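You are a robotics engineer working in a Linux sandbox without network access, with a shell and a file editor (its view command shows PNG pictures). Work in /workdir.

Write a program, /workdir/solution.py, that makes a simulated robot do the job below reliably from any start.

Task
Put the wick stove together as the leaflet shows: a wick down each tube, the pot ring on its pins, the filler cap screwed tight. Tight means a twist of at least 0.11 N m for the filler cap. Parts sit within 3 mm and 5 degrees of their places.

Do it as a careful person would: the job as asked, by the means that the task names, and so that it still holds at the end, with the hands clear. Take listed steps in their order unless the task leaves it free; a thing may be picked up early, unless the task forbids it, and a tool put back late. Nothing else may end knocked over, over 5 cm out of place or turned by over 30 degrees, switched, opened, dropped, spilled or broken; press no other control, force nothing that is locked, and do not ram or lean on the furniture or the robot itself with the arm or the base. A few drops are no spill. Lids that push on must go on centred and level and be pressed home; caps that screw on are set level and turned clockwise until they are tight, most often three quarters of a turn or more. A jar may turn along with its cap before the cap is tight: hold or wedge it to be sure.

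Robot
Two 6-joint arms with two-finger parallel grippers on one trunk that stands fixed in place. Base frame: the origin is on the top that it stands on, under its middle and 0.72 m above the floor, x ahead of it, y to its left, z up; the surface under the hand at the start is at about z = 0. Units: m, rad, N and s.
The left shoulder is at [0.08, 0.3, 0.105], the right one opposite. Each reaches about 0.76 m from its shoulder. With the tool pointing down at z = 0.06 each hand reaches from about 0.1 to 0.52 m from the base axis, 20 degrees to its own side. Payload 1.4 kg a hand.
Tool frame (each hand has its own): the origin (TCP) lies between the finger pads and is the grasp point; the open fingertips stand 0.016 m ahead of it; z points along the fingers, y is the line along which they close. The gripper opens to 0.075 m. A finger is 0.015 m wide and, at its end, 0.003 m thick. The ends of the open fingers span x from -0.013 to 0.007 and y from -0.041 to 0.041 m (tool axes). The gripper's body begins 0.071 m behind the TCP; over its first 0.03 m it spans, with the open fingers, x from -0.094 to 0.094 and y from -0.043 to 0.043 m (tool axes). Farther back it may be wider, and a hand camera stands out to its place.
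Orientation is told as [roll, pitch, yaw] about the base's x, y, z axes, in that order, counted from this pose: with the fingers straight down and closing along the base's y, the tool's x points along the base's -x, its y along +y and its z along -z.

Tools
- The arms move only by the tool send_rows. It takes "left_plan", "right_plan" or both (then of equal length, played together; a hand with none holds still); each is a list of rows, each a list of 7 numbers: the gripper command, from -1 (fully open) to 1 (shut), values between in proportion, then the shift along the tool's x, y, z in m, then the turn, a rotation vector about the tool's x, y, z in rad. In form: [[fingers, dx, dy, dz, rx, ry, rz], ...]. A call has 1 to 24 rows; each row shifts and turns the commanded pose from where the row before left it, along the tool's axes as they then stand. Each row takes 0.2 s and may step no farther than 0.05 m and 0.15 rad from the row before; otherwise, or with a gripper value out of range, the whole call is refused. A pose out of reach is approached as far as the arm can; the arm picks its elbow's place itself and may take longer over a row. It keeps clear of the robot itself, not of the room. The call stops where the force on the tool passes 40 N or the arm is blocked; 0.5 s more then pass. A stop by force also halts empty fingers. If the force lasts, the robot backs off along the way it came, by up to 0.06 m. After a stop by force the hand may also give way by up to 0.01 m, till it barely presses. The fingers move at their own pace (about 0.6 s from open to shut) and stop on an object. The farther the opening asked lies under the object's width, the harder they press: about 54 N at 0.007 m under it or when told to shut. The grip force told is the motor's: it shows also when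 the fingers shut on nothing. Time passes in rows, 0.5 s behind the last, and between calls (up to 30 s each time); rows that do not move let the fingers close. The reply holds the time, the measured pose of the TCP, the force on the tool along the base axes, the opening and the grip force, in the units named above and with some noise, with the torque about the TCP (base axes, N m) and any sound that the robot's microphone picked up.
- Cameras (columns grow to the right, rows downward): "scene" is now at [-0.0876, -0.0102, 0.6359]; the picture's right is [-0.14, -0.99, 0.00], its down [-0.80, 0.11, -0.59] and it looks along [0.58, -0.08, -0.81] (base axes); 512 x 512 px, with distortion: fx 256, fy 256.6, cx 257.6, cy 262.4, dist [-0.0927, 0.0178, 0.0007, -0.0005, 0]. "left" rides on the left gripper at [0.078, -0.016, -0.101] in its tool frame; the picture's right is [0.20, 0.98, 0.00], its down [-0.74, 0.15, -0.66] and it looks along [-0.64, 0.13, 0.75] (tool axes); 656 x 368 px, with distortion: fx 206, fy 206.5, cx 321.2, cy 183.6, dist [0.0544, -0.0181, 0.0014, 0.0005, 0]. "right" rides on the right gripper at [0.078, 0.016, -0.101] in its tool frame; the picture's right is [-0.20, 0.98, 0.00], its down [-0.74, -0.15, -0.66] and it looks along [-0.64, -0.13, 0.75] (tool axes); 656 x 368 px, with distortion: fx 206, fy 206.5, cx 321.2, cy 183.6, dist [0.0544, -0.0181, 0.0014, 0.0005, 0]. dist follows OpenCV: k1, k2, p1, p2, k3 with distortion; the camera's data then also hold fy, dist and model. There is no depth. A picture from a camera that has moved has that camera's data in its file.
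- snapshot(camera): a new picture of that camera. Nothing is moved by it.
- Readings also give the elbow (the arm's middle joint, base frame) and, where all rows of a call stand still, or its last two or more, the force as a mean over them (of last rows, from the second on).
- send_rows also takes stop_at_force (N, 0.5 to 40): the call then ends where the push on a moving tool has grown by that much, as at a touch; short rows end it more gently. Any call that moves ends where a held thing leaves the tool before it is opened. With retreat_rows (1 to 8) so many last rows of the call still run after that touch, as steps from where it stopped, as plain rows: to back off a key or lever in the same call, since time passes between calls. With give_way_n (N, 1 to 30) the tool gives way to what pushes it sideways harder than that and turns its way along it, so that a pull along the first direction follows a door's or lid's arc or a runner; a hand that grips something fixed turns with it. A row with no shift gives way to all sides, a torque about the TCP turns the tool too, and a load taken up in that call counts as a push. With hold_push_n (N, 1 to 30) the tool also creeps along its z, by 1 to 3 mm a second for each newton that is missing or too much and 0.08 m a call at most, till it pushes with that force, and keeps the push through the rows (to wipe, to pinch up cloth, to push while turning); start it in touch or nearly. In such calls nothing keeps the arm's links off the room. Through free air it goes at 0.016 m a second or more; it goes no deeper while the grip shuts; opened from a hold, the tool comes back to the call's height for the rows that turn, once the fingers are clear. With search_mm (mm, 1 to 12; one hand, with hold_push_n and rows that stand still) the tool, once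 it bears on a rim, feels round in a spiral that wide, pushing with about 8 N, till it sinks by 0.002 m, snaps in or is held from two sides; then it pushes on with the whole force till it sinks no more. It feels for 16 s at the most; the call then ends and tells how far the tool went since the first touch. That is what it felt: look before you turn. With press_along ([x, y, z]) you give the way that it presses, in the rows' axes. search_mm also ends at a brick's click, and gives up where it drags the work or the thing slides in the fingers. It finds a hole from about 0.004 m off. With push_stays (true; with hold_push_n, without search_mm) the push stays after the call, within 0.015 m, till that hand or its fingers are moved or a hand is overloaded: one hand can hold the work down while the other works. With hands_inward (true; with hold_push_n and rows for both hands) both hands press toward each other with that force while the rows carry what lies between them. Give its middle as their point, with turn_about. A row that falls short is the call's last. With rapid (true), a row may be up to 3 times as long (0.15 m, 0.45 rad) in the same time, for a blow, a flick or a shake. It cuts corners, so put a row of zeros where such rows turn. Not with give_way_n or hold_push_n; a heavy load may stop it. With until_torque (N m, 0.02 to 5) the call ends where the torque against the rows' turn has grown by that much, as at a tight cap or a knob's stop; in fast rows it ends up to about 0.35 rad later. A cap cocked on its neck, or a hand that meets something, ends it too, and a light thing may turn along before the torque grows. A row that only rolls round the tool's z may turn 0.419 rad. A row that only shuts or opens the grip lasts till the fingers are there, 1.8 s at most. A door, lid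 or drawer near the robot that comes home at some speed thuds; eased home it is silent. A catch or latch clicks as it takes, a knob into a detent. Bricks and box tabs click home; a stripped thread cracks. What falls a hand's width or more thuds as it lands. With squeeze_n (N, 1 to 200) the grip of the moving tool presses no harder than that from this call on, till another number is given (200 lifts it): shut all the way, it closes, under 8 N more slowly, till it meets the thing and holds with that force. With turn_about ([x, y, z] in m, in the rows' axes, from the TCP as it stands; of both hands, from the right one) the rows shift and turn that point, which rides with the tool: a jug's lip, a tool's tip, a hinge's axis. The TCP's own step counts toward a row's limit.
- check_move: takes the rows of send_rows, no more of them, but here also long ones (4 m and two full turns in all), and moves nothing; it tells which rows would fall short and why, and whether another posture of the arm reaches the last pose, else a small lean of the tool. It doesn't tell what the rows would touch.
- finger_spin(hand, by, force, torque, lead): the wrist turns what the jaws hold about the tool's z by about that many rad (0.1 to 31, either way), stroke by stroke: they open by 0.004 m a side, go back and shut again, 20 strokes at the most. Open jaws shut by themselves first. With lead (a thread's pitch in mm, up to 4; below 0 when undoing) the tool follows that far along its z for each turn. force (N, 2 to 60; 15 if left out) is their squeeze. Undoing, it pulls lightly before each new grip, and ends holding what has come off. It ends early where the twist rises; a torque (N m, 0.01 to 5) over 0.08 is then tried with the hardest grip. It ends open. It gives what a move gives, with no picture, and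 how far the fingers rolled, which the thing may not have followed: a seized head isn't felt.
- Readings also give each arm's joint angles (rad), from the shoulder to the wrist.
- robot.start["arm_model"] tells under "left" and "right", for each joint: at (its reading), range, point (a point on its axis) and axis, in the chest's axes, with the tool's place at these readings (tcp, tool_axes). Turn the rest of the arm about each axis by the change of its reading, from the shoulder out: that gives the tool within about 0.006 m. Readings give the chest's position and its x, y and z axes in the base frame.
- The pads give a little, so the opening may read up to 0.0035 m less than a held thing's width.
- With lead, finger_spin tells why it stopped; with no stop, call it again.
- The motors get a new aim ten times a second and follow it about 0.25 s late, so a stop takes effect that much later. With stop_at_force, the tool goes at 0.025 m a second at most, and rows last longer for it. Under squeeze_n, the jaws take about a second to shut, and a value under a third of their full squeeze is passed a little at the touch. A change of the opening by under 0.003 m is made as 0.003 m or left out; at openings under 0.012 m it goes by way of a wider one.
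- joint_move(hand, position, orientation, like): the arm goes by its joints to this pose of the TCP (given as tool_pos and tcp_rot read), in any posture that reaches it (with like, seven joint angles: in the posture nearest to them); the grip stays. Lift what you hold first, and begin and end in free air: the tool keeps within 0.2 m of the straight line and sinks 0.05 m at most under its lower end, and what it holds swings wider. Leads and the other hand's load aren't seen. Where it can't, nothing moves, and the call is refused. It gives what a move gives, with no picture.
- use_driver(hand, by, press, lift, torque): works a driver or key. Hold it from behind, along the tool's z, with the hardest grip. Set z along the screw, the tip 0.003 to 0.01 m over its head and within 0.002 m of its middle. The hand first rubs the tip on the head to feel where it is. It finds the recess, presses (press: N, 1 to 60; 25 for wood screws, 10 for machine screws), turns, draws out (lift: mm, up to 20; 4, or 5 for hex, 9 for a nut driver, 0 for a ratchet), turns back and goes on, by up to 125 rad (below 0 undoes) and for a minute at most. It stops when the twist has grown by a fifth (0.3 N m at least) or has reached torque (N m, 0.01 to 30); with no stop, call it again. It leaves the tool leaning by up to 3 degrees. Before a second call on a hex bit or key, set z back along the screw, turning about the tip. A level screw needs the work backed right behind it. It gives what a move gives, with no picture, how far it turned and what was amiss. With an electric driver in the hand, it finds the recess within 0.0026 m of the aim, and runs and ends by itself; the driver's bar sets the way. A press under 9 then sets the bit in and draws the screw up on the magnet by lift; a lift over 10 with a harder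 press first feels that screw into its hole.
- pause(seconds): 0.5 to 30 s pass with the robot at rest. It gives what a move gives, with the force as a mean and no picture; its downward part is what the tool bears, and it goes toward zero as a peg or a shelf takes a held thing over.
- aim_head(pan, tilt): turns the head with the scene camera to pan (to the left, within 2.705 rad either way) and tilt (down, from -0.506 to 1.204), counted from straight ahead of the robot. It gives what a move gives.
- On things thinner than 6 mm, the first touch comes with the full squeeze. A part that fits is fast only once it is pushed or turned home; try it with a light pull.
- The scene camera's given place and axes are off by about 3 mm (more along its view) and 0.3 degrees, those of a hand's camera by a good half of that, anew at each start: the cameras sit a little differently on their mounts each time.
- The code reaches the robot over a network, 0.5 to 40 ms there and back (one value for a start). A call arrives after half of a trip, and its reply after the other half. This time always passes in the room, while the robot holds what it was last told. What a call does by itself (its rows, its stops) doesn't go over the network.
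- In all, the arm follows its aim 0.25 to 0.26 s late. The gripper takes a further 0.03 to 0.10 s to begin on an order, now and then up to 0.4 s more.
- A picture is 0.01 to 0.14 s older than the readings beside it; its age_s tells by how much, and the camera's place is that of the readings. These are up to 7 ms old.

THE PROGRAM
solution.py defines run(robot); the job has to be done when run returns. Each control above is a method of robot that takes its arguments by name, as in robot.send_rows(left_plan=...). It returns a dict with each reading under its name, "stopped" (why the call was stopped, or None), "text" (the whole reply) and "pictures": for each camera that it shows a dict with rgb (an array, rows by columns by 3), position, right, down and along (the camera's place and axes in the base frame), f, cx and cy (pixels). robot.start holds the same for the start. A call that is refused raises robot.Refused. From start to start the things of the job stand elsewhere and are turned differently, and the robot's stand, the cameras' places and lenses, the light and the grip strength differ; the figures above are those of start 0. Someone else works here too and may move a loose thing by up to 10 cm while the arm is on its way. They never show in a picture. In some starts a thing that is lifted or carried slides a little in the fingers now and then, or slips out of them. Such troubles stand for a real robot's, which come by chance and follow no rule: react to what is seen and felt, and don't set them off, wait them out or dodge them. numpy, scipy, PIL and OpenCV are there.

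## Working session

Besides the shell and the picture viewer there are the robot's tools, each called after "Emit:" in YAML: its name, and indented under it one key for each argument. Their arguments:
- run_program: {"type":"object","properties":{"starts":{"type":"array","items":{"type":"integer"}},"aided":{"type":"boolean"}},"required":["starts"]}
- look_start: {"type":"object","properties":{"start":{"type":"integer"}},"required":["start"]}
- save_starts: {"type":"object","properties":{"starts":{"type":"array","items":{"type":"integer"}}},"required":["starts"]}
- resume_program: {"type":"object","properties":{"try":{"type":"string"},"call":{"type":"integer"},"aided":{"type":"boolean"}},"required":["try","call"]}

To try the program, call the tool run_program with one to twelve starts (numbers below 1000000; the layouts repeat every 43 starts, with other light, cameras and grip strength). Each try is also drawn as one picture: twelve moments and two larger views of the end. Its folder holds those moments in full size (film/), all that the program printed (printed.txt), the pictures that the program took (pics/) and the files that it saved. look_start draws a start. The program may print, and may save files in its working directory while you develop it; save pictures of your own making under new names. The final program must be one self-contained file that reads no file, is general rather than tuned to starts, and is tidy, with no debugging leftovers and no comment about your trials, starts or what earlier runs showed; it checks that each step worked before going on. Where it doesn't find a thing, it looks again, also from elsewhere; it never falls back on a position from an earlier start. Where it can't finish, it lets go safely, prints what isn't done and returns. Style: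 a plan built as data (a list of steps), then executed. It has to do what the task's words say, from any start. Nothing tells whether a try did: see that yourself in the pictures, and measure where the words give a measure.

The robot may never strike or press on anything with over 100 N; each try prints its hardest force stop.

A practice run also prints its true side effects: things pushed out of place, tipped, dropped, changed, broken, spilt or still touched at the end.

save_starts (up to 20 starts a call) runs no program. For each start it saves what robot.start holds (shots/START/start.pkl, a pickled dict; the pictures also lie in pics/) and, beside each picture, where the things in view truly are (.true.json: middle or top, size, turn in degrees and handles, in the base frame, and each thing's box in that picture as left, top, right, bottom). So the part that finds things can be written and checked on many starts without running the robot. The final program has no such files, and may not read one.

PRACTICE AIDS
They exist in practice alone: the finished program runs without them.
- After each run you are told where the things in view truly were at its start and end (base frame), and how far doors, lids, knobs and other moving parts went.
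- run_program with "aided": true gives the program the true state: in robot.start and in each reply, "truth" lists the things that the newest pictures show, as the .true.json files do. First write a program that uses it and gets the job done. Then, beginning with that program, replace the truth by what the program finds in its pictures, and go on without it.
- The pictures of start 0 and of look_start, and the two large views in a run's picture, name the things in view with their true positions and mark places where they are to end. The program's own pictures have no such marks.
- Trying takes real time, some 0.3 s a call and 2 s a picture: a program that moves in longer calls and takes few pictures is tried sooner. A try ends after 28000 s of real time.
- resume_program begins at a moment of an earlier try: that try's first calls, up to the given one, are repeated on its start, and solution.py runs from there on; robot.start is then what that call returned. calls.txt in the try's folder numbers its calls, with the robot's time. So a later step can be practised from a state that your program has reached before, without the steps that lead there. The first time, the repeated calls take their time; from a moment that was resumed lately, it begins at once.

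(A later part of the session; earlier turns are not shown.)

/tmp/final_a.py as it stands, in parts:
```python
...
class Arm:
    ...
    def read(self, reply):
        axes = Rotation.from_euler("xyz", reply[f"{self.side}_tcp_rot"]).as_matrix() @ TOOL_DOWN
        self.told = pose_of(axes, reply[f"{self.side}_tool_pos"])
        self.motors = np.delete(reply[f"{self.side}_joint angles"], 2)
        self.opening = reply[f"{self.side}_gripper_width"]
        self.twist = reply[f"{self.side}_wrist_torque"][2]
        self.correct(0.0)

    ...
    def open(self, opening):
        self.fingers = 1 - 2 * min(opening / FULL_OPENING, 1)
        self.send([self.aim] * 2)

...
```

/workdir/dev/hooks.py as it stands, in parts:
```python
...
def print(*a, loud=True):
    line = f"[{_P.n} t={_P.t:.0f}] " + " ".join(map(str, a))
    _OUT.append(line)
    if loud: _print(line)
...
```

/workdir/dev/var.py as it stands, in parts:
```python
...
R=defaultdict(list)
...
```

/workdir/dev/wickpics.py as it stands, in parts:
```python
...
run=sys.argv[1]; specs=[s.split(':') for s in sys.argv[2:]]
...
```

View /workdir/view/a.png

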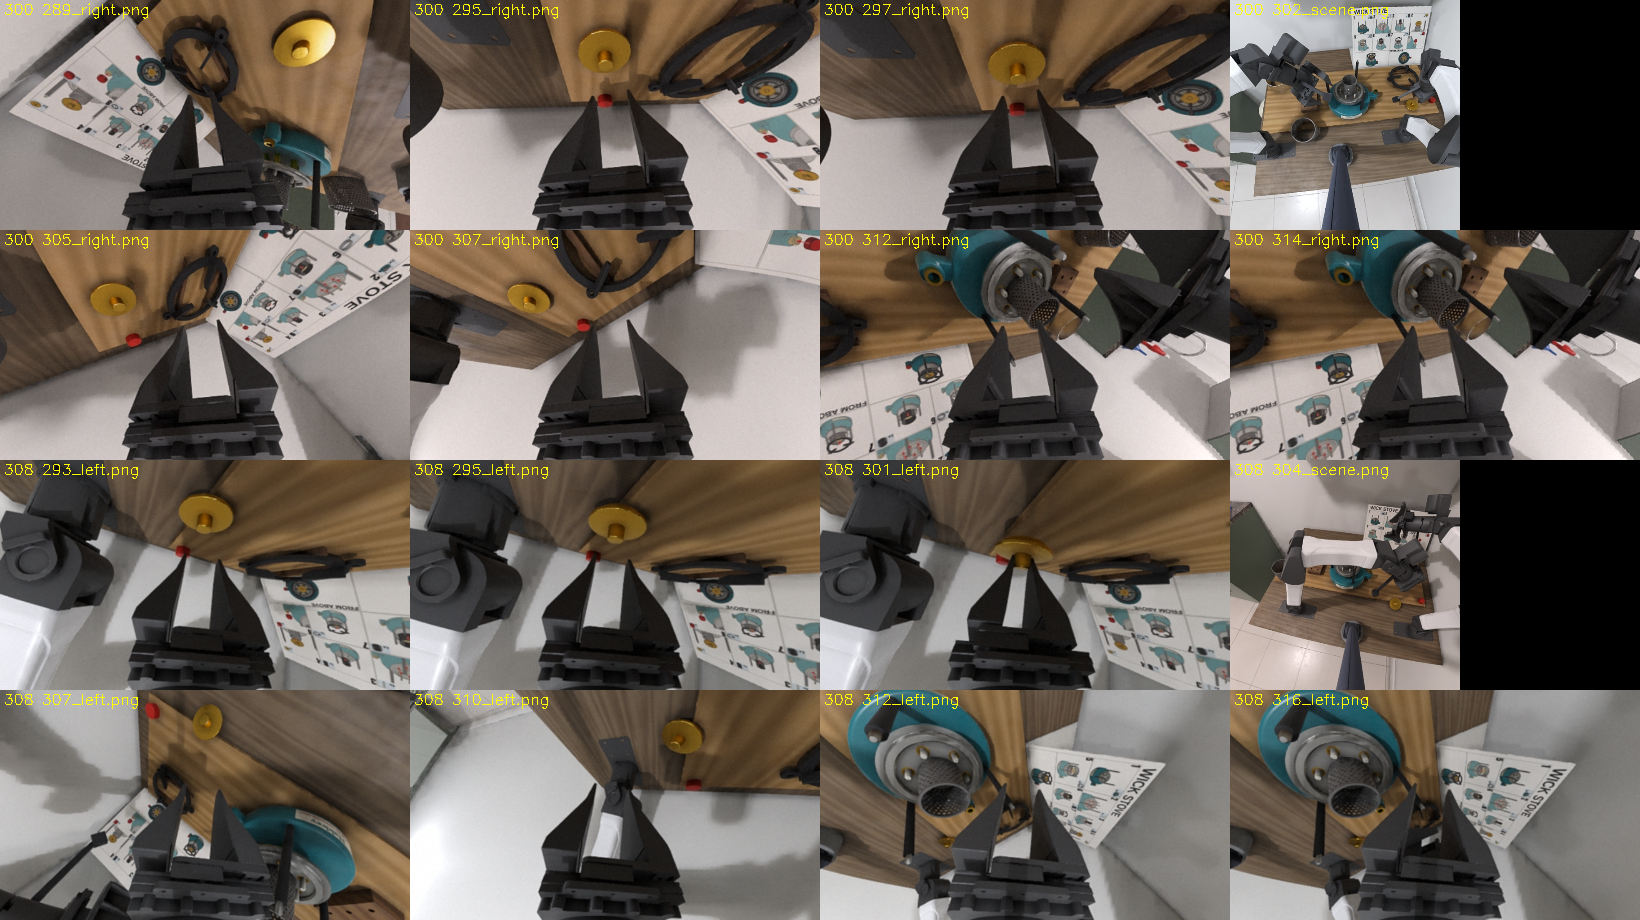

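```bash
cd /workdir && python3 - <<'E'
import cv2,glob,numpy as np,os
def tile(f,k):
    im=cv2.imread(f); h=230; im=cv2.resize(im,(int(im.shape[1]*h/im.shape[0]),h)); o=np.zeros((h,410,3),np.uint8); o[:,:im.shape[1]]=im[:,:410]
    cv2.putText(o,f'{k} {os.path.basename(f)}',(3,14),0,0.5,(0,255,255),1); return o
rows=[]
for k,n,side in ((306,459,'right'),(306,467,'right'),(306,536,'right'),(307,480,'right')):
    d=f'/workdir/runs/035_start{k}'
    F=sorted(glob.glob(d+f'/pics/*{side}.png')); num=lambda f:int(os.path.basename(f)[:3])
    a=[f for f in F if num(f)<n][-2:]; b=[f for f in F if num(f)>n][:1]
    T=[tile(f,k) for f in a+[d+f'/pics/{n}_scene.png']+b]
    rows+= [np.hstack(T[:4])]
cv2.imwrite('view/a.png',np.vstack(rows))
E
sed -n 450,472p runs/035_start306/calls.txt | tr '\n' ';'; echo; sed -n 470,484p runs/035_start307/calls.txt | tr '\n' ';'; echo; cat src/g_hand.py
```

```text
450 744.7 s snapshot;451 746.4 s send_rows;452 748.3 s send_rows;453 750.2 s send_rows;454 750.2 s snapshot;455 756.0 s send_rows;456 758.3 s send_rows;457 760.2 s snapshot;458 760.5 s snapshot;459 762.3 s send_rows;460 762.3 s snapshot;461 762.5 s snapshot;462 763.8 s send_rows;463 763.8 s snapshot;464 764.0 s snapshot;465 765.5 s send_rows;466 766.6 s send_rows;467 767.8 s send_rows;468 767.8 s snapshot;469 768.0 s snapshot;470 769.4 s send_rows;471 770.6 s send_rows;472 771.7 s send_rows;
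470 872.6 s send_rows;471 873.8 s send_rows;472 875.5 s send_rows;473 878.5 s send_rows;474 878.5 s snapshot;475 879.7 s send_rows;476 885.6 s send_rows;477 888.1 s send_rows;478 888.1 s snapshot;479 889.7 s send_rows;480 889.7 s snapshot;481 891.4 s send_rows;482 892.5 s send_rows;483 894.0 s send_rows;484 895.1 s send_rows;
# ======================================================================================
# Driving an arm. Poses and joints here are the true ones, as far as the belief knows them.
# ======================================================================================

FOOT_DOUBT = doubt(12, 0.6, 6, 0.3)
OFFSET_DOUBT = np.array([1.0, 0.6, 0.6, 3.0, 3.0, 3.5]) * DEG
PLAY_DOUBT = np.array([0.12, 0.08, 0.1, 0.2, 0.2, 0.2]) * DEG
ROW_SHIFT, ROW_TURN, ROWS_A_CALL, SHUT = 0.035, 0.12, 24, 1.0
MOST_STRAIN = 0.014


class Setback(Exception):
    """Something didn't go as meant; the step looks again and tries anew."""


def eased(count):
    """Shares of a way for its rows, so that it begins and ends slowly."""
    ramp = np.minimum(np.minimum(np.arange(count + 2), np.arange(count + 2)[::-1]) * 0.4 + 0.3, 1)
    return np.cumsum(ramp) / ramp.sum()


def straight(start, end, pace):
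    """Poses along a line, about a pace apart."""
    step = gap(start, end)
    return [nudged(start, share * step) for share in eased(int(max(length(step[:3]) / pace, length(step[3:]) / (5 * pace))))]


class Arm:
    def __init__(self, robot, belief, side):
        self.robot, self.belief, self.side = robot, belief, side
        self.errors = np.zeros(18)
        self.slot = belief.enrol(self, np.r_[FOOT_DOUBT, OFFSET_DOUBT, PLAY_DOUBT])
        self.read(robot.start)
        self.aim, self.fingers, self.sag = self.told, -1.0, 0.0
        self.partner = self.load = self.hold = None
        self.mishaps, self.failed_holds = [], 0
        self.camera = Body(belief, self, inverse(self.told) @ Picture(robot.start["pictures"][side]).told, doubt(2, 0.25))

    def read(self, reply):
        axes = Rotation.from_euler("xyz", reply[f"{self.side}_tcp_rot"]).as_matrix() @ TOOL_DOWN
        self.told = pose_of(axes, reply[f"{self.side}_tool_pos"])
        self.motors = np.delete(reply[f"{self.side}_joint angles"], 2)
        self.opening = reply[f"{self.side}_gripper_width"]
        self.twist = reply[f"{self.side}_wrist_torque"][2]
        self.correct(0.0)

    def correct(self, change):
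        self.errors = self.errors + change
        self.foot = nudged(np.eye(4), self.errors[:6], arm_foot(self.side))
        self.offsets = self.errors[6:12] + self.errors[12:]
        self.joints = self.motors + self.offsets
        self.tool = self.tool_at(self.joints) @ inverse(tool_at(self.side, self.motors)) @ self.told

    def frame(self):
        return self.tool

    def sway(self, at):
        (shoulder, elbow, end, wrist), axes, _ = links(self.side, self.joints)
        pivots = carry(self.foot, [arm_foot(self.side), shoulder, elbow, end, wrist, wrist])
        by_joints = np.c_[np.cross(axes, at - pivots), axes].T
        slopes = np.zeros((6, len(self.belief.spread)))
        slopes[:, self.slot] = np.c_[lever(at - pivots[0]), by_joints, by_joints]
        return slopes

    def pinch(self):
        return carry(self.tool, self.hold.pinch)

    def tool_at(self, joints):
        return self.foot @ tool_at(self.side, joints)

    def joints_for(self, tool, room=0.02):
        """The joints for a tool pose, or None unless they all keep that much room."""
        joints = joints_for(self.side, inverse(self.foot) @ tool)
        return joints if joints is not None and self.room(joints) > room else None

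    def room(self, joints):
        return joint_room(joints - self.offsets)

    def wariness(self, joints):
        """A cost for postures like those in which the step has already gone wrong."""
        return sum(2 * np.exp(-length(joints - mishap) / 0.35) for mishap in self.mishaps)

    def limb_balls(self, joints):
        return [carry_balls(self.foot, balls) for balls in link_balls(self.side, joints)]

    def balls(self, joints=None, opening=None):
        joints, tool = (self.joints, self.tool) if joints is None else (joints, self.tool_at(joints))
        return np.vstack([carry_balls(tool, hand_balls(self.side, opening or self.opening)), *self.limb_balls(joints)])

    def send(self, aims, **options):
        """Leads the commanded pose through the aims, a row for each."""
        for first in range(0, len(aims), ROWS_A_CALL):
            rows, begin, before, lag = [], self.aim, self.motors, gap(self.told, self.aim)
            for aim in aims[first:first + ROWS_A_CALL]:
                step = inverse(self.aim) @ aim
                rows.append([float(value) for value in (self.fingers, *step[:3, 3], *rot_vector(step[:3, :3]))])
                self.aim = aim
            try:
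                reply = self.robot.send_rows(**{f"{self.side}_plan": rows}, **options)
            except self.robot.Refused as refusal:
                self.aim = begin
                raise Setback(f"the {self.side} arm refused: {refusal}")
            self.read(reply)
            self.partner.read(reply)
            self.moved(np.abs(self.motors - before).max())
            if reply["stopped"]:
                self.aim = self.told
                return reply["stopped"]
            if "out of reach" in reply["text"]:
                self.aim = nudged(self.told, lag)
                raise Setback(f"the {self.side} arm fell short")
        return None

    def moved(self, travel):
        keep = 0.92 * np.exp(-travel / 0.4)
        doubts = np.r_[min(travel, 1) * 0.02 * np.r_[FOOT_DOUBT, OFFSET_DOUBT], np.sqrt(1 - keep ** 2) * PLAY_DOUBT]
        self.belief.loosen(self.slot, np.diag(doubts), np.r_[np.ones(12), np.full(6, keep)])
        self.correct(np.r_[np.zeros(12), (keep - 1) * self.errors[12:]])

    def must(self, stopped):
        if stopped:
            raise Setback(f"the {self.side} arm stopped: {stopped}")

    def follow(self, path):
        """Goes along straight lines in joint space, aiming as much higher as its load makes it sag."""
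        begin = shifted(self.aim, -self.sag * UP)
        aims, start = [], joints_for(self.side, begin)
        if start is None:
            aims, start = straight(begin, tool_at(self.side, self.motors), 0.02), self.motors
        for end in np.array(path) - self.offsets:
            poses = [tool_at(self.side, joints) for joints in np.linspace(start, end, 9)]
            steps = np.array([gap(*pair) for pair in zip(poses, poses[1:])])
            count = 8 * max(np.linalg.norm(steps[:, :3], axis=1).max() / ROW_SHIFT,
                            np.linalg.norm(steps[:, 3:], axis=1).max() / ROW_TURN)
            aims += [tool_at(self.side, start + share * (end - start)) for share in eased(int(np.ceil(count)))]
            start = end
        self.must(self.send([shifted(aim, self.sag * UP) for aim in aims + aims[-1:]]))

    def aim_for(self, tool):
        """The command for a tool pose nearby, allowing for how the arm now trails its command."""
        joints = self.joints_for(tool, room=0.0)
        if joints is None:
            raise Setback(f"a pose is out of the {self.side} arm's reach")
        return nudged(self.aim, gap(self.told, tool_at(self.side, joints - self.offsets)))

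    def glide(self, tool, pace=0.012):
        aims = straight(self.aim, self.aim_for(tool), pace)
        self.must(self.send(aims + aims[-1:]))

    def retrace(self, aim):
        self.send(straight(self.aim, aim, 0.02) + [aim])

    def give_way(self, aim):
        self.retrace(aim)
        raise Setback(f"something is in the way of the {self.side} hand")

    def advance(self, tool):
        """Glides to a pose, and goes back if the hand is held up."""
        begin = self.aim
        self.glide(tool)
        if length(gap(self.tool, tool)[:3]) > MOST_STRAIN:
            self.give_way(begin)

    def settle(self, tool, within, point=(0, 0, 0)):
        """Takes up what the soft joints leave, till a point of the tool is that near its place."""
        begin, place = self.aim, self.tool[:3, 3]
        for _ in range(4):
            miss = carry(tool, point) - carry(self.tool, point)
            if length(gap(self.tool, tool)[3:]) > 1.2 * DEG:
                self.glide(tool)
            elif length(miss * [1, 1, 0.5]) > within:
                self.glide(shifted(self.tool, 0.8 * miss))
            if length(gap(begin, self.aim)[:3] - (self.tool[:3, 3] - place)) > MOST_STRAIN:
                self.give_way(begin)

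    def orbit(self, centre, angle, row, **options):
        """Turns the hand about the upright line through a point, by about so much in each row."""
        angles = np.linspace(0, angle, 2 + int(abs(angle) / row))[1:]
        aims = [self.aim_for(turned(self.tool, share * UP, centre)) for share in angles]
        return self.send(aims + aims[-1:], **options)

    def grips(self):
        """Whether the shut fingers stand as far apart as what they are to hold."""
        return max(0.0015, self.hold.grip.width - 0.0045) < self.opening < self.hold.grip.width + 0.003

    def open(self, opening):
        self.fingers = 1 - 2 * min(opening / FULL_OPENING, 1)
        self.send([self.aim] * 2)

    def shut(self, squeeze):
        self.fingers = SHUT
        self.send([self.aim] * 4, squeeze_n=squeeze)
```

View /workdir/view/a.png

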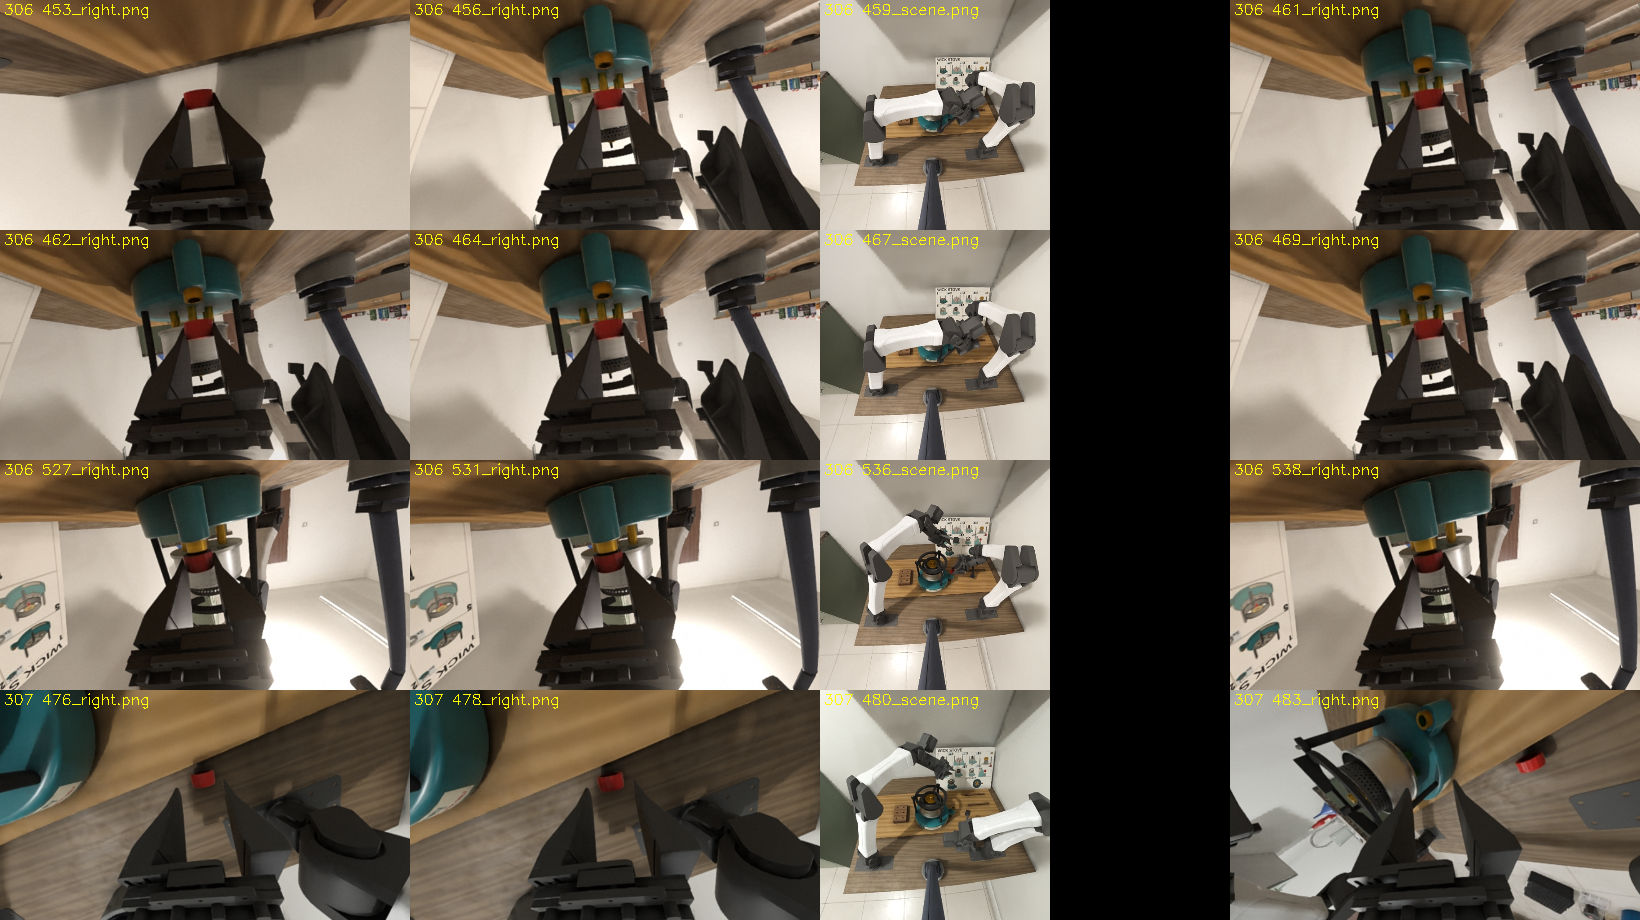

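Emit:
run_program:
  starts: [310,311,312,313,314,315,316,317,318,319]

```text
start 310: the program ran to its end; ended at 889 s after 495 calls; force stops 0; side effects: none; picture: runs/036_start310/film.png
truly, at the start (base frame, m): waxed wick middle [0.3, 0.295, 0.044], turned -90.0 degrees; waxed wick middle [0.34, 0.295, 0.044], turned -90.0 degrees; waxed wick middle [0.38, 0.295, 0.044], turned -90.0 degrees; waxed wick middle [0.3, 0.255, 0.044], turned -90.0 degrees; waxed wick middle [0.34, 0.255, 0.044], turned -90.0 degrees; waxed wick middle [0.38, 0.255, 0.044], turned -90.0 degrees; inner sleeve middle [0.429, 0.284, 0.053], turned -84.0 degrees; outer sleeve middle [0.266, 0.449, 0.055], turned 146.0 degrees; wind shield middle [0.46, 0.428, 0.043], turned -95.0 degrees; flame spreader middle [0.214, -0.311, 0.028], turned -54.0 degrees; pot ring middle [0.42, -0.236, 0.039], turned -90.0 degrees; filler cap middle [0.212, -0.118, 0.024], turned -4.0 degrees; wick board middle [0.36, 0.07, 0.022], turned -90.0 degrees; stove tank middle [0.315, 0.059, 0.111], turned -90.0 degrees; wick stove leaflet middle [0.628, -0.19, 0.133], turned -90.0 degrees
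truly, at the end (base frame, m): inner sleeve middle [0.314, 0.079, 0.143], turned -121.0 degrees; outer sleeve middle [0.314, 0.079, 0.145], turned 72.0 degrees; wind shield middle [0.315, 0.079, 0.133], turned 167.0 degrees; flame spreader middle [0.314, 0.079, 0.186], turned 66.0 degrees; pot ring middle [0.314, 0.089, 0.207], turned -90.0 degrees; filler cap middle [0.314, -0.048, 0.082], turned 12.0 degrees; stove tank middle [0.315, 0.059, 0.111], turned -90.0 degrees; wick board middle [0.36, 0.07, 0.022], turned -90.0 degrees; wick stove leaflet middle [0.628, -0.19, 0.133], turned -90.0 degrees
twist on the cap: 0.33 N m
the stove is put together

start 311: the program ran to its end; ended at 977 s after 614 calls; force stops 0; side effects: none; picture: runs/036_start311/film.png
truly, at the start (base frame, m): waxed wick middle [0.33, 0.145, 0.044], turned -90.0 degrees; waxed wick middle [0.33, 0.105, 0.044], turned -90.0 degrees; inner sleeve middle [0.284, 0.298, 0.053], turned 91.0 degrees; outer sleeve middle [0.159, 0.161, 0.055], turned -78.0 degrees; wind shield middle [0.417, 0.281, 0.043], turned 159.0 degrees; pot ring middle [0.37, -0.386, 0.039], turned -90.0 degrees; filler cap middle [0.254, -0.251, 0.024], turned 34.0 degrees; wick stove leaflet middle [0.578, -0.34, 0.133], turned -90.0 degrees; wick board middle [0.31, -0.08, 0.022], turned -90.0 degrees; stove tank middle [0.265, -0.091, 0.111], turned -90.0 degrees
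truly, at the end (base frame, m): inner sleeve middle [0.265, -0.07, 0.143], turned 7.0 degrees; outer sleeve middle [0.265, -0.07, 0.145], turned -114.0 degrees; wind shield middle [0.265, -0.071, 0.133], turned 88.0 degrees; flame spreader middle [0.264, -0.069, 0.186], turned -46.0 degrees; pot ring middle [0.258, -0.074, 0.207], turned 30.0 degrees; filler cap middle [0.266, -0.198, 0.082], turned -8.0 degrees; wick stove leaflet middle [0.578, -0.34, 0.133], turned -90.0 degrees; stove tank middle [0.266, -0.091, 0.111], turned -90.0 degrees; wick board middle [0.31, -0.08, 0.022], turned -90.0 degrees
twist on the cap: 0.41 N m
the stove is put together

start 312: the program ran to its end; ended at 1229 s after 664 calls; force stops 0; side effects: none; picture: runs/036_start312/film.png
truly, at the start (base frame, m): waxed wick middle [0.25, 0.145, 0.044], turned -90.0 degrees; waxed wick middle [0.29, 0.145, 0.044], turned -90.0 degrees; waxed wick middle [0.33, 0.145, 0.044], turned -90.0 degrees; waxed wick middle [0.25, 0.105, 0.044], turned -90.0 degrees; waxed wick middle [0.29, 0.105, 0.044], turned -90.0 degrees; waxed wick middle [0.33, 0.105, 0.044], turned -90.0 degrees; inner sleeve middle [0.443, 0.039, 0.053], turned -61.0 degrees; outer sleeve middle [0.191, 0.236, 0.055], turned 61.0 degrees; wind shield middle [0.432, 0.175, 0.043], turned 107.0 degrees; flame spreader middle [0.158, -0.463, 0.028], turned 154.0 degrees; pot ring middle [0.37, -0.386, 0.039], turned -90.0 degrees; filler cap middle [0.162, -0.266, 0.024], turned 166.0 degrees; wick stove leaflet middle [0.578, -0.34, 0.133], turned -90.0 degrees; wick board middle [0.31, -0.08, 0.022], turned -90.0 degrees; stove tank middle [0.265, -0.091, 0.111], turned -90.0 degrees
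truly, at the end (base frame, m): inner sleeve middle [0.264, -0.07, 0.143], turned -87.0 degrees; outer sleeve middle [0.265, -0.07, 0.145], turned 41.0 degrees; wind shield middle [0.265, -0.071, 0.133], turned 23.0 degrees; flame spreader middle [0.264, -0.071, 0.186], turned -74.0 degrees; pot ring middle [0.258, -0.075, 0.207], turned 30.0 degrees; filler cap middle [0.265, -0.198, 0.082], turned -70.0 degrees; wick stove leaflet middle [0.578, -0.34, 0.133], turned -90.0 degrees; stove tank middle [0.265, -0.091, 0.111], turned -90.0 degrees; wick board middle [0.31, -0.08, 0.022], turned -90.0 degrees
setback: the left arm has no free way
twist on the cap: 0.45 N m
the stove is put together

start 313: the program ran to its end; ended at 916 s after 533 calls; force stops 0; side effects: none; picture: runs/036_start313/film.png
truly, at the start (base frame, m): waxed wick middle [0.3, 0.295, 0.044], turned -90.0 degrees; waxed wick middle [0.34, 0.295, 0.044], turned -90.0 degrees; waxed wick middle [0.38, 0.295, 0.044], turned -90.0 degrees; waxed wick middle [0.3, 0.255, 0.044], turned -90.0 degrees; waxed wick middle [0.34, 0.255, 0.044], turned -90.0 degrees; waxed wick middle [0.38, 0.255, 0.044], turned -90.0 degrees; inner sleeve middle [0.474, 0.31, 0.053], turned -115.0 degrees; outer sleeve middle [0.182, 0.334, 0.053], turned 38.0 degrees; wind shield middle [0.498, 0.461, 0.041], turned 124.0 degrees; flame spreader middle [0.174, -0.191, 0.02], turned -102.0 degrees; pot ring middle [0.42, -0.236, 0.039], turned -90.0 degrees; filler cap middle [0.283, -0.201, 0.024], turned -84.0 degrees; wick board middle [0.36, 0.07, 0.022], turned -90.0 degrees; stove tank middle [0.315, 0.059, 0.111], turned -90.0 degrees; wick stove leaflet middle [0.628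, -0.19, 0.133], turned -90.0 degrees
truly, at the end (base frame, m): inner sleeve middle [0.315, 0.08, 0.143], turned -151.0 degrees; outer sleeve middle [0.316, 0.08, 0.145], turned -73.0 degrees; wind shield middle [0.316, 0.079, 0.133], turned 26.0 degrees; flame spreader middle [0.314, 0.08, 0.186], turned -19.0 degrees; pot ring middle [0.315, 0.09, 0.207], turned -90.0 degrees; filler cap middle [0.315, -0.048, 0.082], turned -5.0 degrees; stove tank middle [0.315, 0.059, 0.111], turned -90.0 degrees; wick board middle [0.36, 0.07, 0.022], turned -90.0 degrees; wick stove leaflet middle [0.628, -0.19, 0.133], turned -90.0 degrees
twist on the cap: 0.54 N m
the stove is put together

start 314: the program ran to its end; ended at 913 s after 512 calls; force stops 0; side effects: none; picture: runs/036_start314/film.png
truly, at the start (base frame, m): waxed wick middle [0.25, 0.245, 0.044], turned -90.0 degrees; waxed wick middle [0.29, 0.245, 0.044], turned -90.0 degrees; waxed wick middle [0.33, 0.245, 0.044], turned -90.0 degrees; waxed wick middle [0.25, 0.205, 0.044], turned -90.0 degrees; waxed wick middle [0.29, 0.205, 0.044], turned -90.0 degrees; waxed wick middle [0.33, 0.205, 0.044], turned -90.0 degrees; inner sleeve middle [0.469, 0.163, 0.053], turned -14.0 degrees; outer sleeve middle [0.2, 0.397, 0.055], turned 94.0 degrees; wind shield middle [0.434, 0.366, 0.043], turned 165.0 degrees; flame spreader middle [0.16, -0.223, 0.028], turned 82.0 degrees; pot ring middle [0.37, -0.286, 0.039], turned -90.0 degrees; wick stove leaflet middle [0.578, -0.24, 0.133], turned -90.0 degrees; wick board middle [0.31, 0.02, 0.022], turned -90.0 degrees; stove tank middle [0.265, 0.009, 0.111], turned -90.0 degrees
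truly, at the end (base frame, m): inner sleeve middle [0.265, 0.029, 0.143], turned -39.0 degrees; outer sleeve middle [0.265, 0.029, 0.145], turned 61.0 degrees; wind shield middle [0.265, 0.029, 0.133], turned 78.0 degrees; flame spreader middle [0.265, 0.029, 0.186], turned 118.0 degrees; pot ring middle [0.265, 0.039, 0.207], turned -90.0 degrees; filler cap middle [0.264, -0.098, 0.082], turned 147.0 degrees; wick stove leaflet middle [0.578, -0.24, 0.133], turned -90.0 degrees; stove tank middle [0.265, 0.009, 0.111], turned -90.0 degrees; wick board middle [0.31, 0.02, 0.022], turned -90.0 degrees
twist on the cap: 0.48 N m
the stove is put together

start 315: the program ran to its end; ended at 1108 s after 679 calls; force stops 0; side effects: none; picture: runs/036_start315/film.png
truly, at the start (base frame, m): waxed wick middle [0.25, 0.145, 0.044], turned -90.0 degrees; waxed wick middle [0.29, 0.145, 0.044], turned -90.0 degrees; waxed wick middle [0.33, 0.145, 0.044], turned -90.0 degrees; waxed wick middle [0.25, 0.105, 0.044], turned -90.0 degrees; waxed wick middle [0.29, 0.105, 0.044], turned -90.0 degrees; waxed wick middle [0.33, 0.105, 0.044], turned -90.0 degrees; inner sleeve middle [0.454, -0.076, 0.053], turned -73.0 degrees; outer sleeve middle [0.111, 0.139, 0.049], turned 124.0 degrees; wind shield middle [0.466, 0.245, 0.043], turned 103.0 degrees; flame spreader middle [0.13, -0.426, 0.022], turned -29.0 degrees; pot ring middle [0.37, -0.386, 0.039], turned -90.0 degrees; filler cap middle [0.199, -0.505, 0.024], turned 97.0 degrees; wick stove leaflet middle [0.578, -0.34, 0.133], turned -90.0 degrees; wick board middle [0.31, -0.08, 0.022], turned -90.0 degrees; stove tank middle [0.265, -0.091, 0.111], turned -90.0 degrees
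truly, at the end (base frame, m): inner sleeve middle [0.265, -0.07, 0.143], turned -72.0 degrees; outer sleeve middle [0.265, -0.07, 0.145], turned -175.0 degrees; wind shield middle [0.266, -0.07, 0.133], turned 32.0 degrees; flame spreader middle [0.265, -0.07, 0.186], turned -170.0 degrees; pot ring middle [0.257, -0.074, 0.207], turned 30.0 degrees; filler cap middle [0.266, -0.198, 0.082], turned -73.0 degrees; wick stove leaflet middle [0.578, -0.34, 0.133], turned -90.0 degrees; stove tank middle [0.265, -0.091, 0.111], turned -90.0 degrees; wick board middle [0.31, -0.08, 0.022], turned -90.0 degrees
setback: the filler cap isn't to be seen in the hand
setback: something is in the way of the right hand
twist on the cap: 0.39 N m
the stove is put together

start 316: the program ran to its end; ended at 860 s after 489 calls; force stops 0; side effects: none; picture: runs/036_start316/film.png
truly, at the start (base frame, m): waxed wick middle [0.3, 0.295, 0.044], turned -90.0 degrees; waxed wick middle [0.34, 0.295, 0.044], turned -90.0 degrees; waxed wick middle [0.38, 0.295, 0.044], turned -90.0 degrees; waxed wick middle [0.3, 0.255, 0.044], turned -90.0 degrees; waxed wick middle [0.34, 0.255, 0.044], turned -90.0 degrees; waxed wick middle [0.38, 0.255, 0.044], turned -90.0 degrees; inner sleeve middle [0.498, 0.153, 0.053], turned 9.0 degrees; outer sleeve middle [0.276, 0.478, 0.055], turned 24.0 degrees; wind shield middle [0.47, 0.451, 0.043], turned 106.0 degrees; flame spreader middle [0.181, -0.168, 0.022], turned 5.0 degrees; pot ring middle [0.42, -0.236, 0.039], turned -90.0 degrees; filler cap middle [0.3, -0.28, 0.024], turned -104.0 degrees; wick board middle [0.36, 0.07, 0.022], turned -90.0 degrees; stove tank middle [0.315, 0.059, 0.111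], turned -90.0 degrees; wick stove leaflet middle [0.628, -0.19, 0.133], turned -90.0 degrees
truly, at the end (base frame, m): inner sleeve middle [0.315, 0.079, 0.143], turned -4.0 degrees; outer sleeve middle [0.316, 0.079, 0.145], turned -65.0 degrees; wind shield middle [0.316, 0.079, 0.133], turned 38.0 degrees; flame spreader middle [0.314, 0.08, 0.186], turned 93.0 degrees; pot ring middle [0.315, 0.089, 0.207], turned -91.0 degrees; filler cap middle [0.313, -0.049, 0.082], turned 77.0 degrees; stove tank middle [0.315, 0.059, 0.111], turned -91.0 degrees; wick board middle [0.36, 0.07, 0.022], turned -90.0 degrees; wick stove leaflet middle [0.628, -0.19, 0.133], turned -90.0 degrees
twist on the cap: 0.81 N m
the stove is put together

start 317: the program ran to its end; ended at 972 s after 535 calls; force stops 0; side effects: none; picture: runs/036_start317/film.png
truly, at the start (base frame, m): waxed wick middle [0.3, 0.195, 0.044], turned -90.0 degrees; waxed wick middle [0.34, 0.195, 0.044], turned -90.0 degrees; waxed wick middle [0.38, 0.195, 0.044], turned -90.0 degrees; waxed wick middle [0.34, 0.155, 0.044], turned -90.0 degrees; waxed wick middle [0.38, 0.155, 0.044], turned -90.0 degrees; inner sleeve middle [0.487, 0.043, 0.053], turned -105.0 degrees; outer sleeve middle [0.278, 0.374, 0.055], turned -101.0 degrees; wind shield middle [0.467, 0.35, 0.043], turned -45.0 degrees; pot ring middle [0.42, -0.336, 0.039], turned -90.0 degrees; filler cap middle [0.183, -0.185, 0.016], turned 5.0 degrees; wick stove leaflet middle [0.628, -0.29, 0.133], turned -90.0 degrees; stove tank middle [0.315, -0.041, 0.111], turned -90.0 degrees; wick board middle [0.36, -0.03, 0.022], turned -90.0 degrees
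truly, at the end (base frame, m): inner sleeve middle [0.315, -0.021, 0.143], turned -114.0 degrees; outer sleeve middle [0.315, -0.02, 0.145], turned 168.0 degrees; wind shield middle [0.315, -0.021, 0.133], turned -129.0 degrees; flame spreader middle [0.314, -0.02, 0.186], turned 34.0 degrees; pot ring middle [0.307, -0.025, 0.207], turned 30.0 degrees; filler cap middle [0.315, -0.148, 0.082], turned -45.0 degrees; wick stove leaflet middle [0.628, -0.29, 0.133], turned -90.0 degrees; stove tank middle [0.315, -0.041, 0.111], turned -90.0 degrees; wick board middle [0.36, -0.03, 0.022], turned -90.0 degrees
setback: the outer sleeve isn't to be seen in the hand
twist on the cap: 0.47 N m
the stove is put together

start 318: the program ran to its end; ended at 1331 s after 785 calls; force stops 0; side effects: none; picture: runs/036_start318/film.png
truly, at the start (base frame, m): waxed wick middle [0.3, 0.295, 0.044], turned -90.0 degrees; waxed wick middle [0.34, 0.295, 0.044], turned -90.0 degrees; waxed wick middle [0.38, 0.295, 0.044], turned -90.0 degrees; waxed wick middle [0.3, 0.255, 0.044], turned -90.0 degrees; waxed wick middle [0.34, 0.255, 0.044], turned -90.0 degrees; waxed wick middle [0.38, 0.255, 0.044], turned -90.0 degrees; inner sleeve middle [0.478, 0.085, 0.053], turned -40.0 degrees; outer sleeve middle [0.175, 0.365, 0.051], turned -76.0 degrees; wind shield middle [0.5, 0.341, 0.043], turned 27.0 degrees; flame spreader middle [0.172, -0.169, 0.02], turned -130.0 degrees; pot ring middle [0.42, -0.236, 0.039], turned -90.0 degrees; filler cap middle [0.262, -0.115, 0.024], turned -178.0 degrees; wick board middle [0.36, 0.07, 0.022], turned -90.0 degrees; stove tank middle [0.315, 0.059, 0.111], turned -90.0 degrees; wick stove leaflet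 middle [0.628, -0.19, 0.133], turned -90.0 degrees
truly, at the end (base frame, m): inner sleeve middle [0.314, 0.079, 0.143], turned -27.0 degrees; outer sleeve middle [0.315, 0.079, 0.145], turned 153.0 degrees; wind shield middle [0.315, 0.079, 0.133], turned -42.0 degrees; flame spreader middle [0.315, 0.079, 0.186], turned -47.0 degrees; pot ring middle [0.314, 0.089, 0.207], turned -90.0 degrees; filler cap middle [0.314, -0.048, 0.082], turned -133.0 degrees; stove tank middle [0.315, 0.059, 0.111], turned -90.0 degrees; wick board middle [0.36, 0.07, 0.022], turned -90.0 degrees; wick stove leaflet middle [0.628, -0.19, 0.133], turned -90.0 degrees
setback: something is in the way of the left hand
setback: a pose is out of the left arm's reach
setback: the filler cap isn't where it was
setback: the filler cap doesn't go into its seat
setback: the filler cap doesn't go into its seat
setback: the filler cap doesn't go into its seat
twist on the cap: 0.50 N m
the stove is put together

start 319: the program ran to its end; ended at 941 s after 535 calls; force stops 0; side effects: none; picture: runs/036_start319/film.png
truly, at the start (base frame, m): waxed wick middle [0.3, 0.195, 0.044], turned -90.0 degrees; waxed wick middle [0.34, 0.195, 0.044], turned -90.0 degrees; waxed wick middle [0.38, 0.195, 0.044], turned -90.0 degrees; waxed wick middle [0.3, 0.155, 0.044], turned -90.0 degrees; waxed wick middle [0.34, 0.155, 0.044], turned -90.0 degrees; waxed wick middle [0.38, 0.155, 0.044], turned -90.0 degrees; inner sleeve middle [0.575, 0.196, 0.029], turned -87.0 degrees; outer sleeve middle [0.217, 0.318, 0.055], turned -173.0 degrees; wind shield middle [0.532, 0.357, 0.039], turned -116.0 degrees; flame spreader middle [0.236, -0.361, 0.028], turned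 -89.0 degrees; pot ring middle [0.42, -0.336, 0.039], turned -90.0 degrees; filler cap middle [0.304, -0.211, 0.024], turned 80.0 degrees; wick stove leaflet middle [0.628, -0.29, 0.133], turned -90.0 degrees; stove tank middle [0.315, -0.041, 0.111], turned -90.0 degrees; wick board middle [0.36, -0.03, 0.022], turned -90.0 degrees
truly, at the end (base frame, m): inner sleeve middle [0.315, -0.02, 0.143], turned -98.0 degrees; outer sleeve middle [0.316, -0.02, 0.145], turned 162.0 degrees; wind shield middle [0.315, -0.02, 0.133], turned 160.0 degrees; flame spreader middle [0.314, -0.02, 0.186], turned -16.0 degrees; pot ring middle [0.307, -0.025, 0.207], turned 30.0 degrees; filler cap middle [0.314, -0.148, 0.082], turned 137.0 degrees; wick stove leaflet middle [0.628, -0.29, 0.133], turned -90.0 degrees; stove tank middle [0.315, -0.041, 0.111], turned -90.0 degrees; wick board middle [0.36, -0.03, 0.022], turned -90.0 degrees
setback: the flame spreader isn't where it was
setback: the right arm fell short
twist on the cap: 0.37 N m
the stove is put together
```

```bash
cd /workdir && cat > /tmp/w.py <<'E'
import glob,json,os,numpy as np,subprocess
A={310:(.315,.079),311:(.265,-.07),312:(.265,-.07),313:(.315,.08),314:(.265,.029),315:(.265,-.07),316:(.315,.079),317:(.315,-.02),318:(.315,.079),319:(.315,-.02)}
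T=np.array([[.20,.98,0],[-.74,.15,-.66],[-.64,.13,.75]]); specs=[]
for k,a in A.items():
    d=f'/workdir/runs/036_start{k}'; P=[]
    t={int(l.split()[0]):float(l.split()[1]) for l in open(d+'/calls.txt') if l.split()[0].isdigit()}
    for j in sorted(glob.glob(d+'/pics/*left.json')):
        m=json.load(open(j)); R=np.array([m['right'],m['down'],m['along']]).T@T
        P.append((int(os.path.basename(j)[:3]),np.array(m['position'])-R@[.078,-.016,-.101]))
    hold=[n for n,p in P if abs(p[0]-a[0]-.025)<.065 and abs(p[1]-a[1]-.195)<.045 and p[2]<.11]
    g=[n for n,m in zip(hold,hold[1:]+[9999]) if m-n>12]
    last=g[min(5,len(g)-1)]
    near=[n for n,p in P if n>last and np.hypot(*(p[:2]-a))<.08]
    e=[(n,m) for n,m in zip(near,near[1:]) if m-n>12][0]
    print(k,g,e,[(int(os.path.basename(f)[:3]),int(t.get(int(os.path.basename(f)[:3]),0))) for f in sorted(glob.glob(d+'/pics/*scene.png'))][3:])
    specs.append(f'{k}:{a[0]}:{a[1]}:{e[0]},{e[1]}')
subprocess.run(['python3','dev/wickpics.py','036']+specs,env=dict(os.environ,S='210',C='8'))
E
python3 /tmp/w.py
```

```text
310 [52, 81, 117, 150, 186, 215] (236, 258) []Traceback (most recent call last):
  File "/tmp/w.py", line 12, in <module>
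    last=g[min(5,len(g)-1)]
         ~^^^^^^^^^^^^^^^^^
IndexError: list index out of range
```

View /workdir/view/a.png

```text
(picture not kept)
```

```bash
cd /workdir && python3 - <<'E'
s=open('/tmp/w.py').read()
s=s.replace("abs(p[1]-a[1]-.195)<.045 and p[2]<.11","abs(p[1]-a[1]-.195)<.055 and p[2]<.15")
s=s.replace("    last=g[min(5,len(g)-1)]\n","    near=[n for n,p in P if np.hypot(*(p[:2]-a))<.08]\n    g=[n for n in g if any(0<m-n<22 for m in near)]\n    last=g[min(5,len(g)-1)]\n")
open('/tmp/w.py','w').write(s)
E
rm view/a.png; python3 /tmp/w.py
```

```text
310 [0, 57, 86, 123, 157, 190, 220] (208, 222) []
311 [91, 127, 198, 230] (251, 271) []
312 [200, 259, 290] (308, 328) [(52, 203), (72, 286), (88, 322), (114, 394)]
313 [0, 61, 95, 133, 169, 196, 239] (225, 242) []
314 [69, 106, 142, 171, 199, 234] (249, 268) [(53, 170)]
315 [129, 201, 230] (246, 345) [(468, 789), (496, 847)]
316 [0, 50, 81, 113, 140, 168, 206] (194, 208) []
317 [50, 99, 131, 164, 202, 229] (245, 267) [(379, 682), (385, 691), (399, 727)]
318 [0, 55, 88, 123, 153, 286, 323] (309, 325) [(173, 328), (196, 383), (521, 918), (588, 1016), (651, 1115), (722, 1211)]
319 [54, 85, 121, 151, 180, 211] (234, 281) [(308, 556), (444, 775)]
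```

View /workdir/view/a.png

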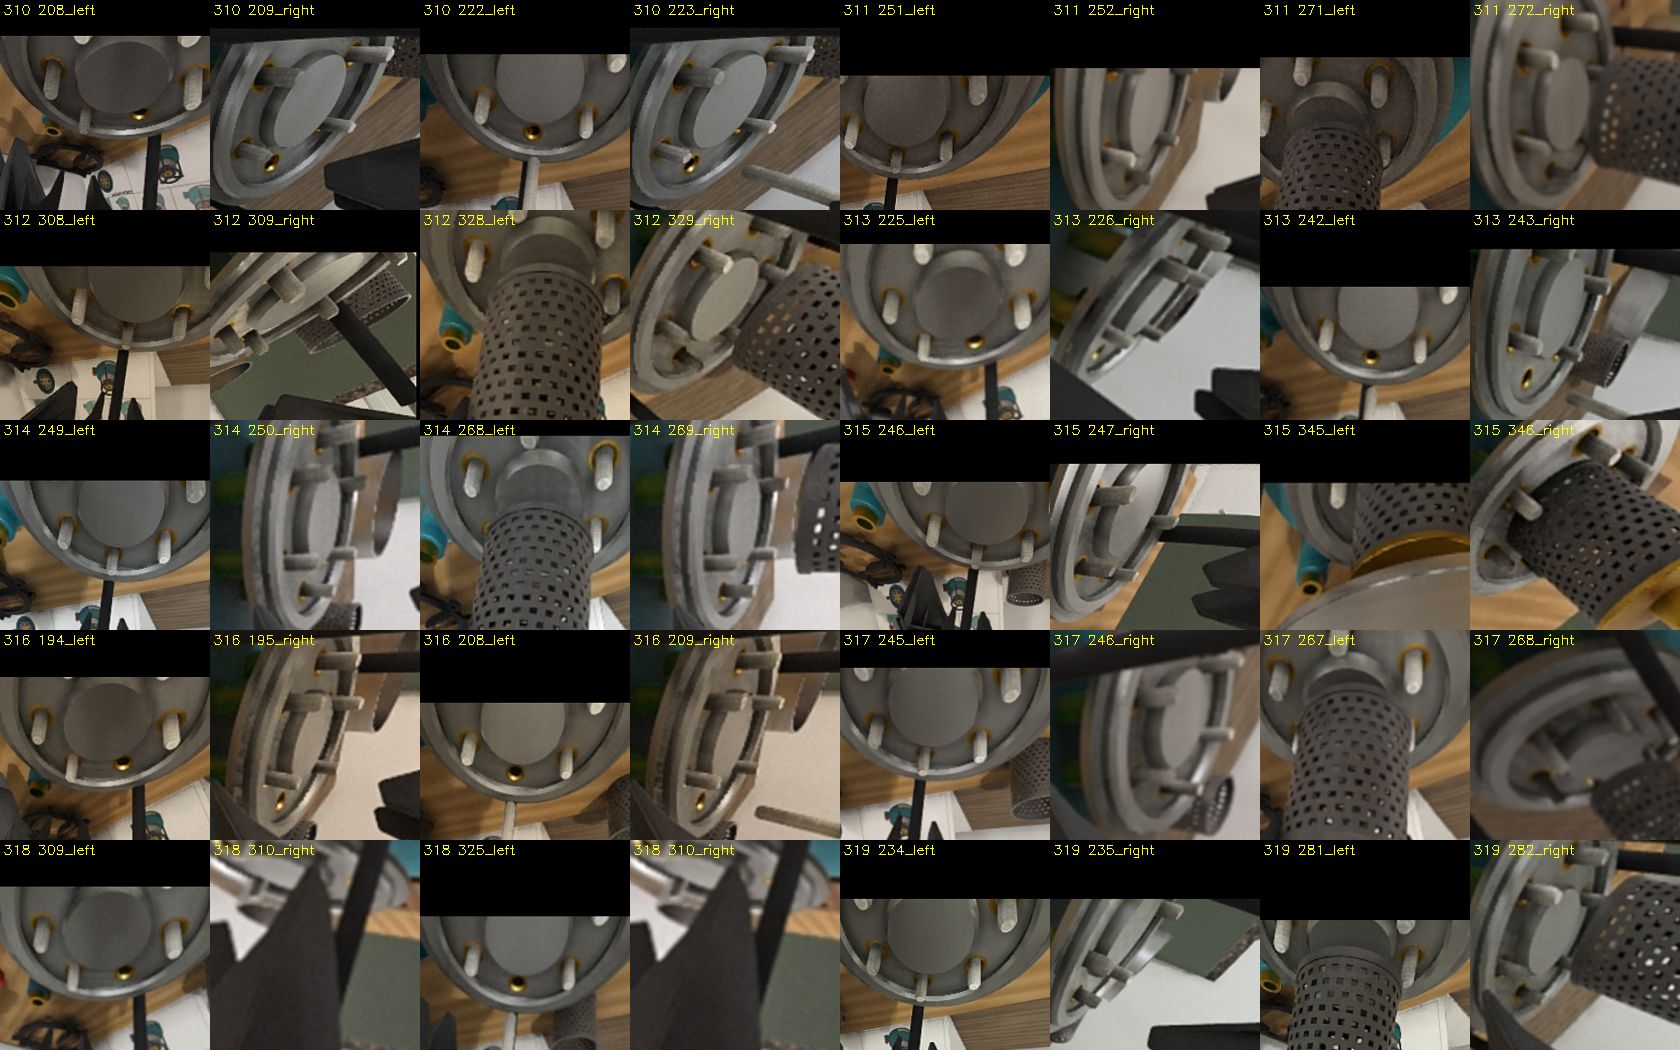

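```bash
cd /workdir && S=210 C=8 python3 dev/wickpics.py 036 310:.315:.079:236,258 313:.315:.08:262,280 316:.315:.079:226,242 318:.315:.079:345,362 && cp view/a.png view/b.png && python3 - <<'E'
import cv2,glob,numpy as np,os
def tile(f,k):
    im=cv2.imread(f); h=184; im=cv2.resize(im,(int(im.shape[1]*h/im.shape[0]),h),interpolation=cv2.INTER_AREA); o=np.zeros((h,328,3),np.uint8); o[:,:im.shape[1]]=im[:,:328]
    cv2.putText(o,f'{k} {os.path.basename(f)}',(3,14),0,0.5,(0,255,255),1); return o
rows=[]
for k,n,side in ((315,468,'right'),(315,496,'right'),(317,379,'left'),(318,173,'left'),(318,196,'left'),(318,588,'right')):
    d=f'/workdir/runs/036_start{k}'
    F=sorted(glob.glob(d+f'/pics/*{side}.png')); num=lambda f:int(os.path.basename(f)[:3])
    a=[f for f in F if num(f)<n][-3:]; b=[f for f in F if num(f)>n][:2]
    rows+= [np.hstack([tile(f,k) for f in a+b])]
cv2.imwrite('view/a.png',np.vstack(rows))
E
```

```text
(no output)
```

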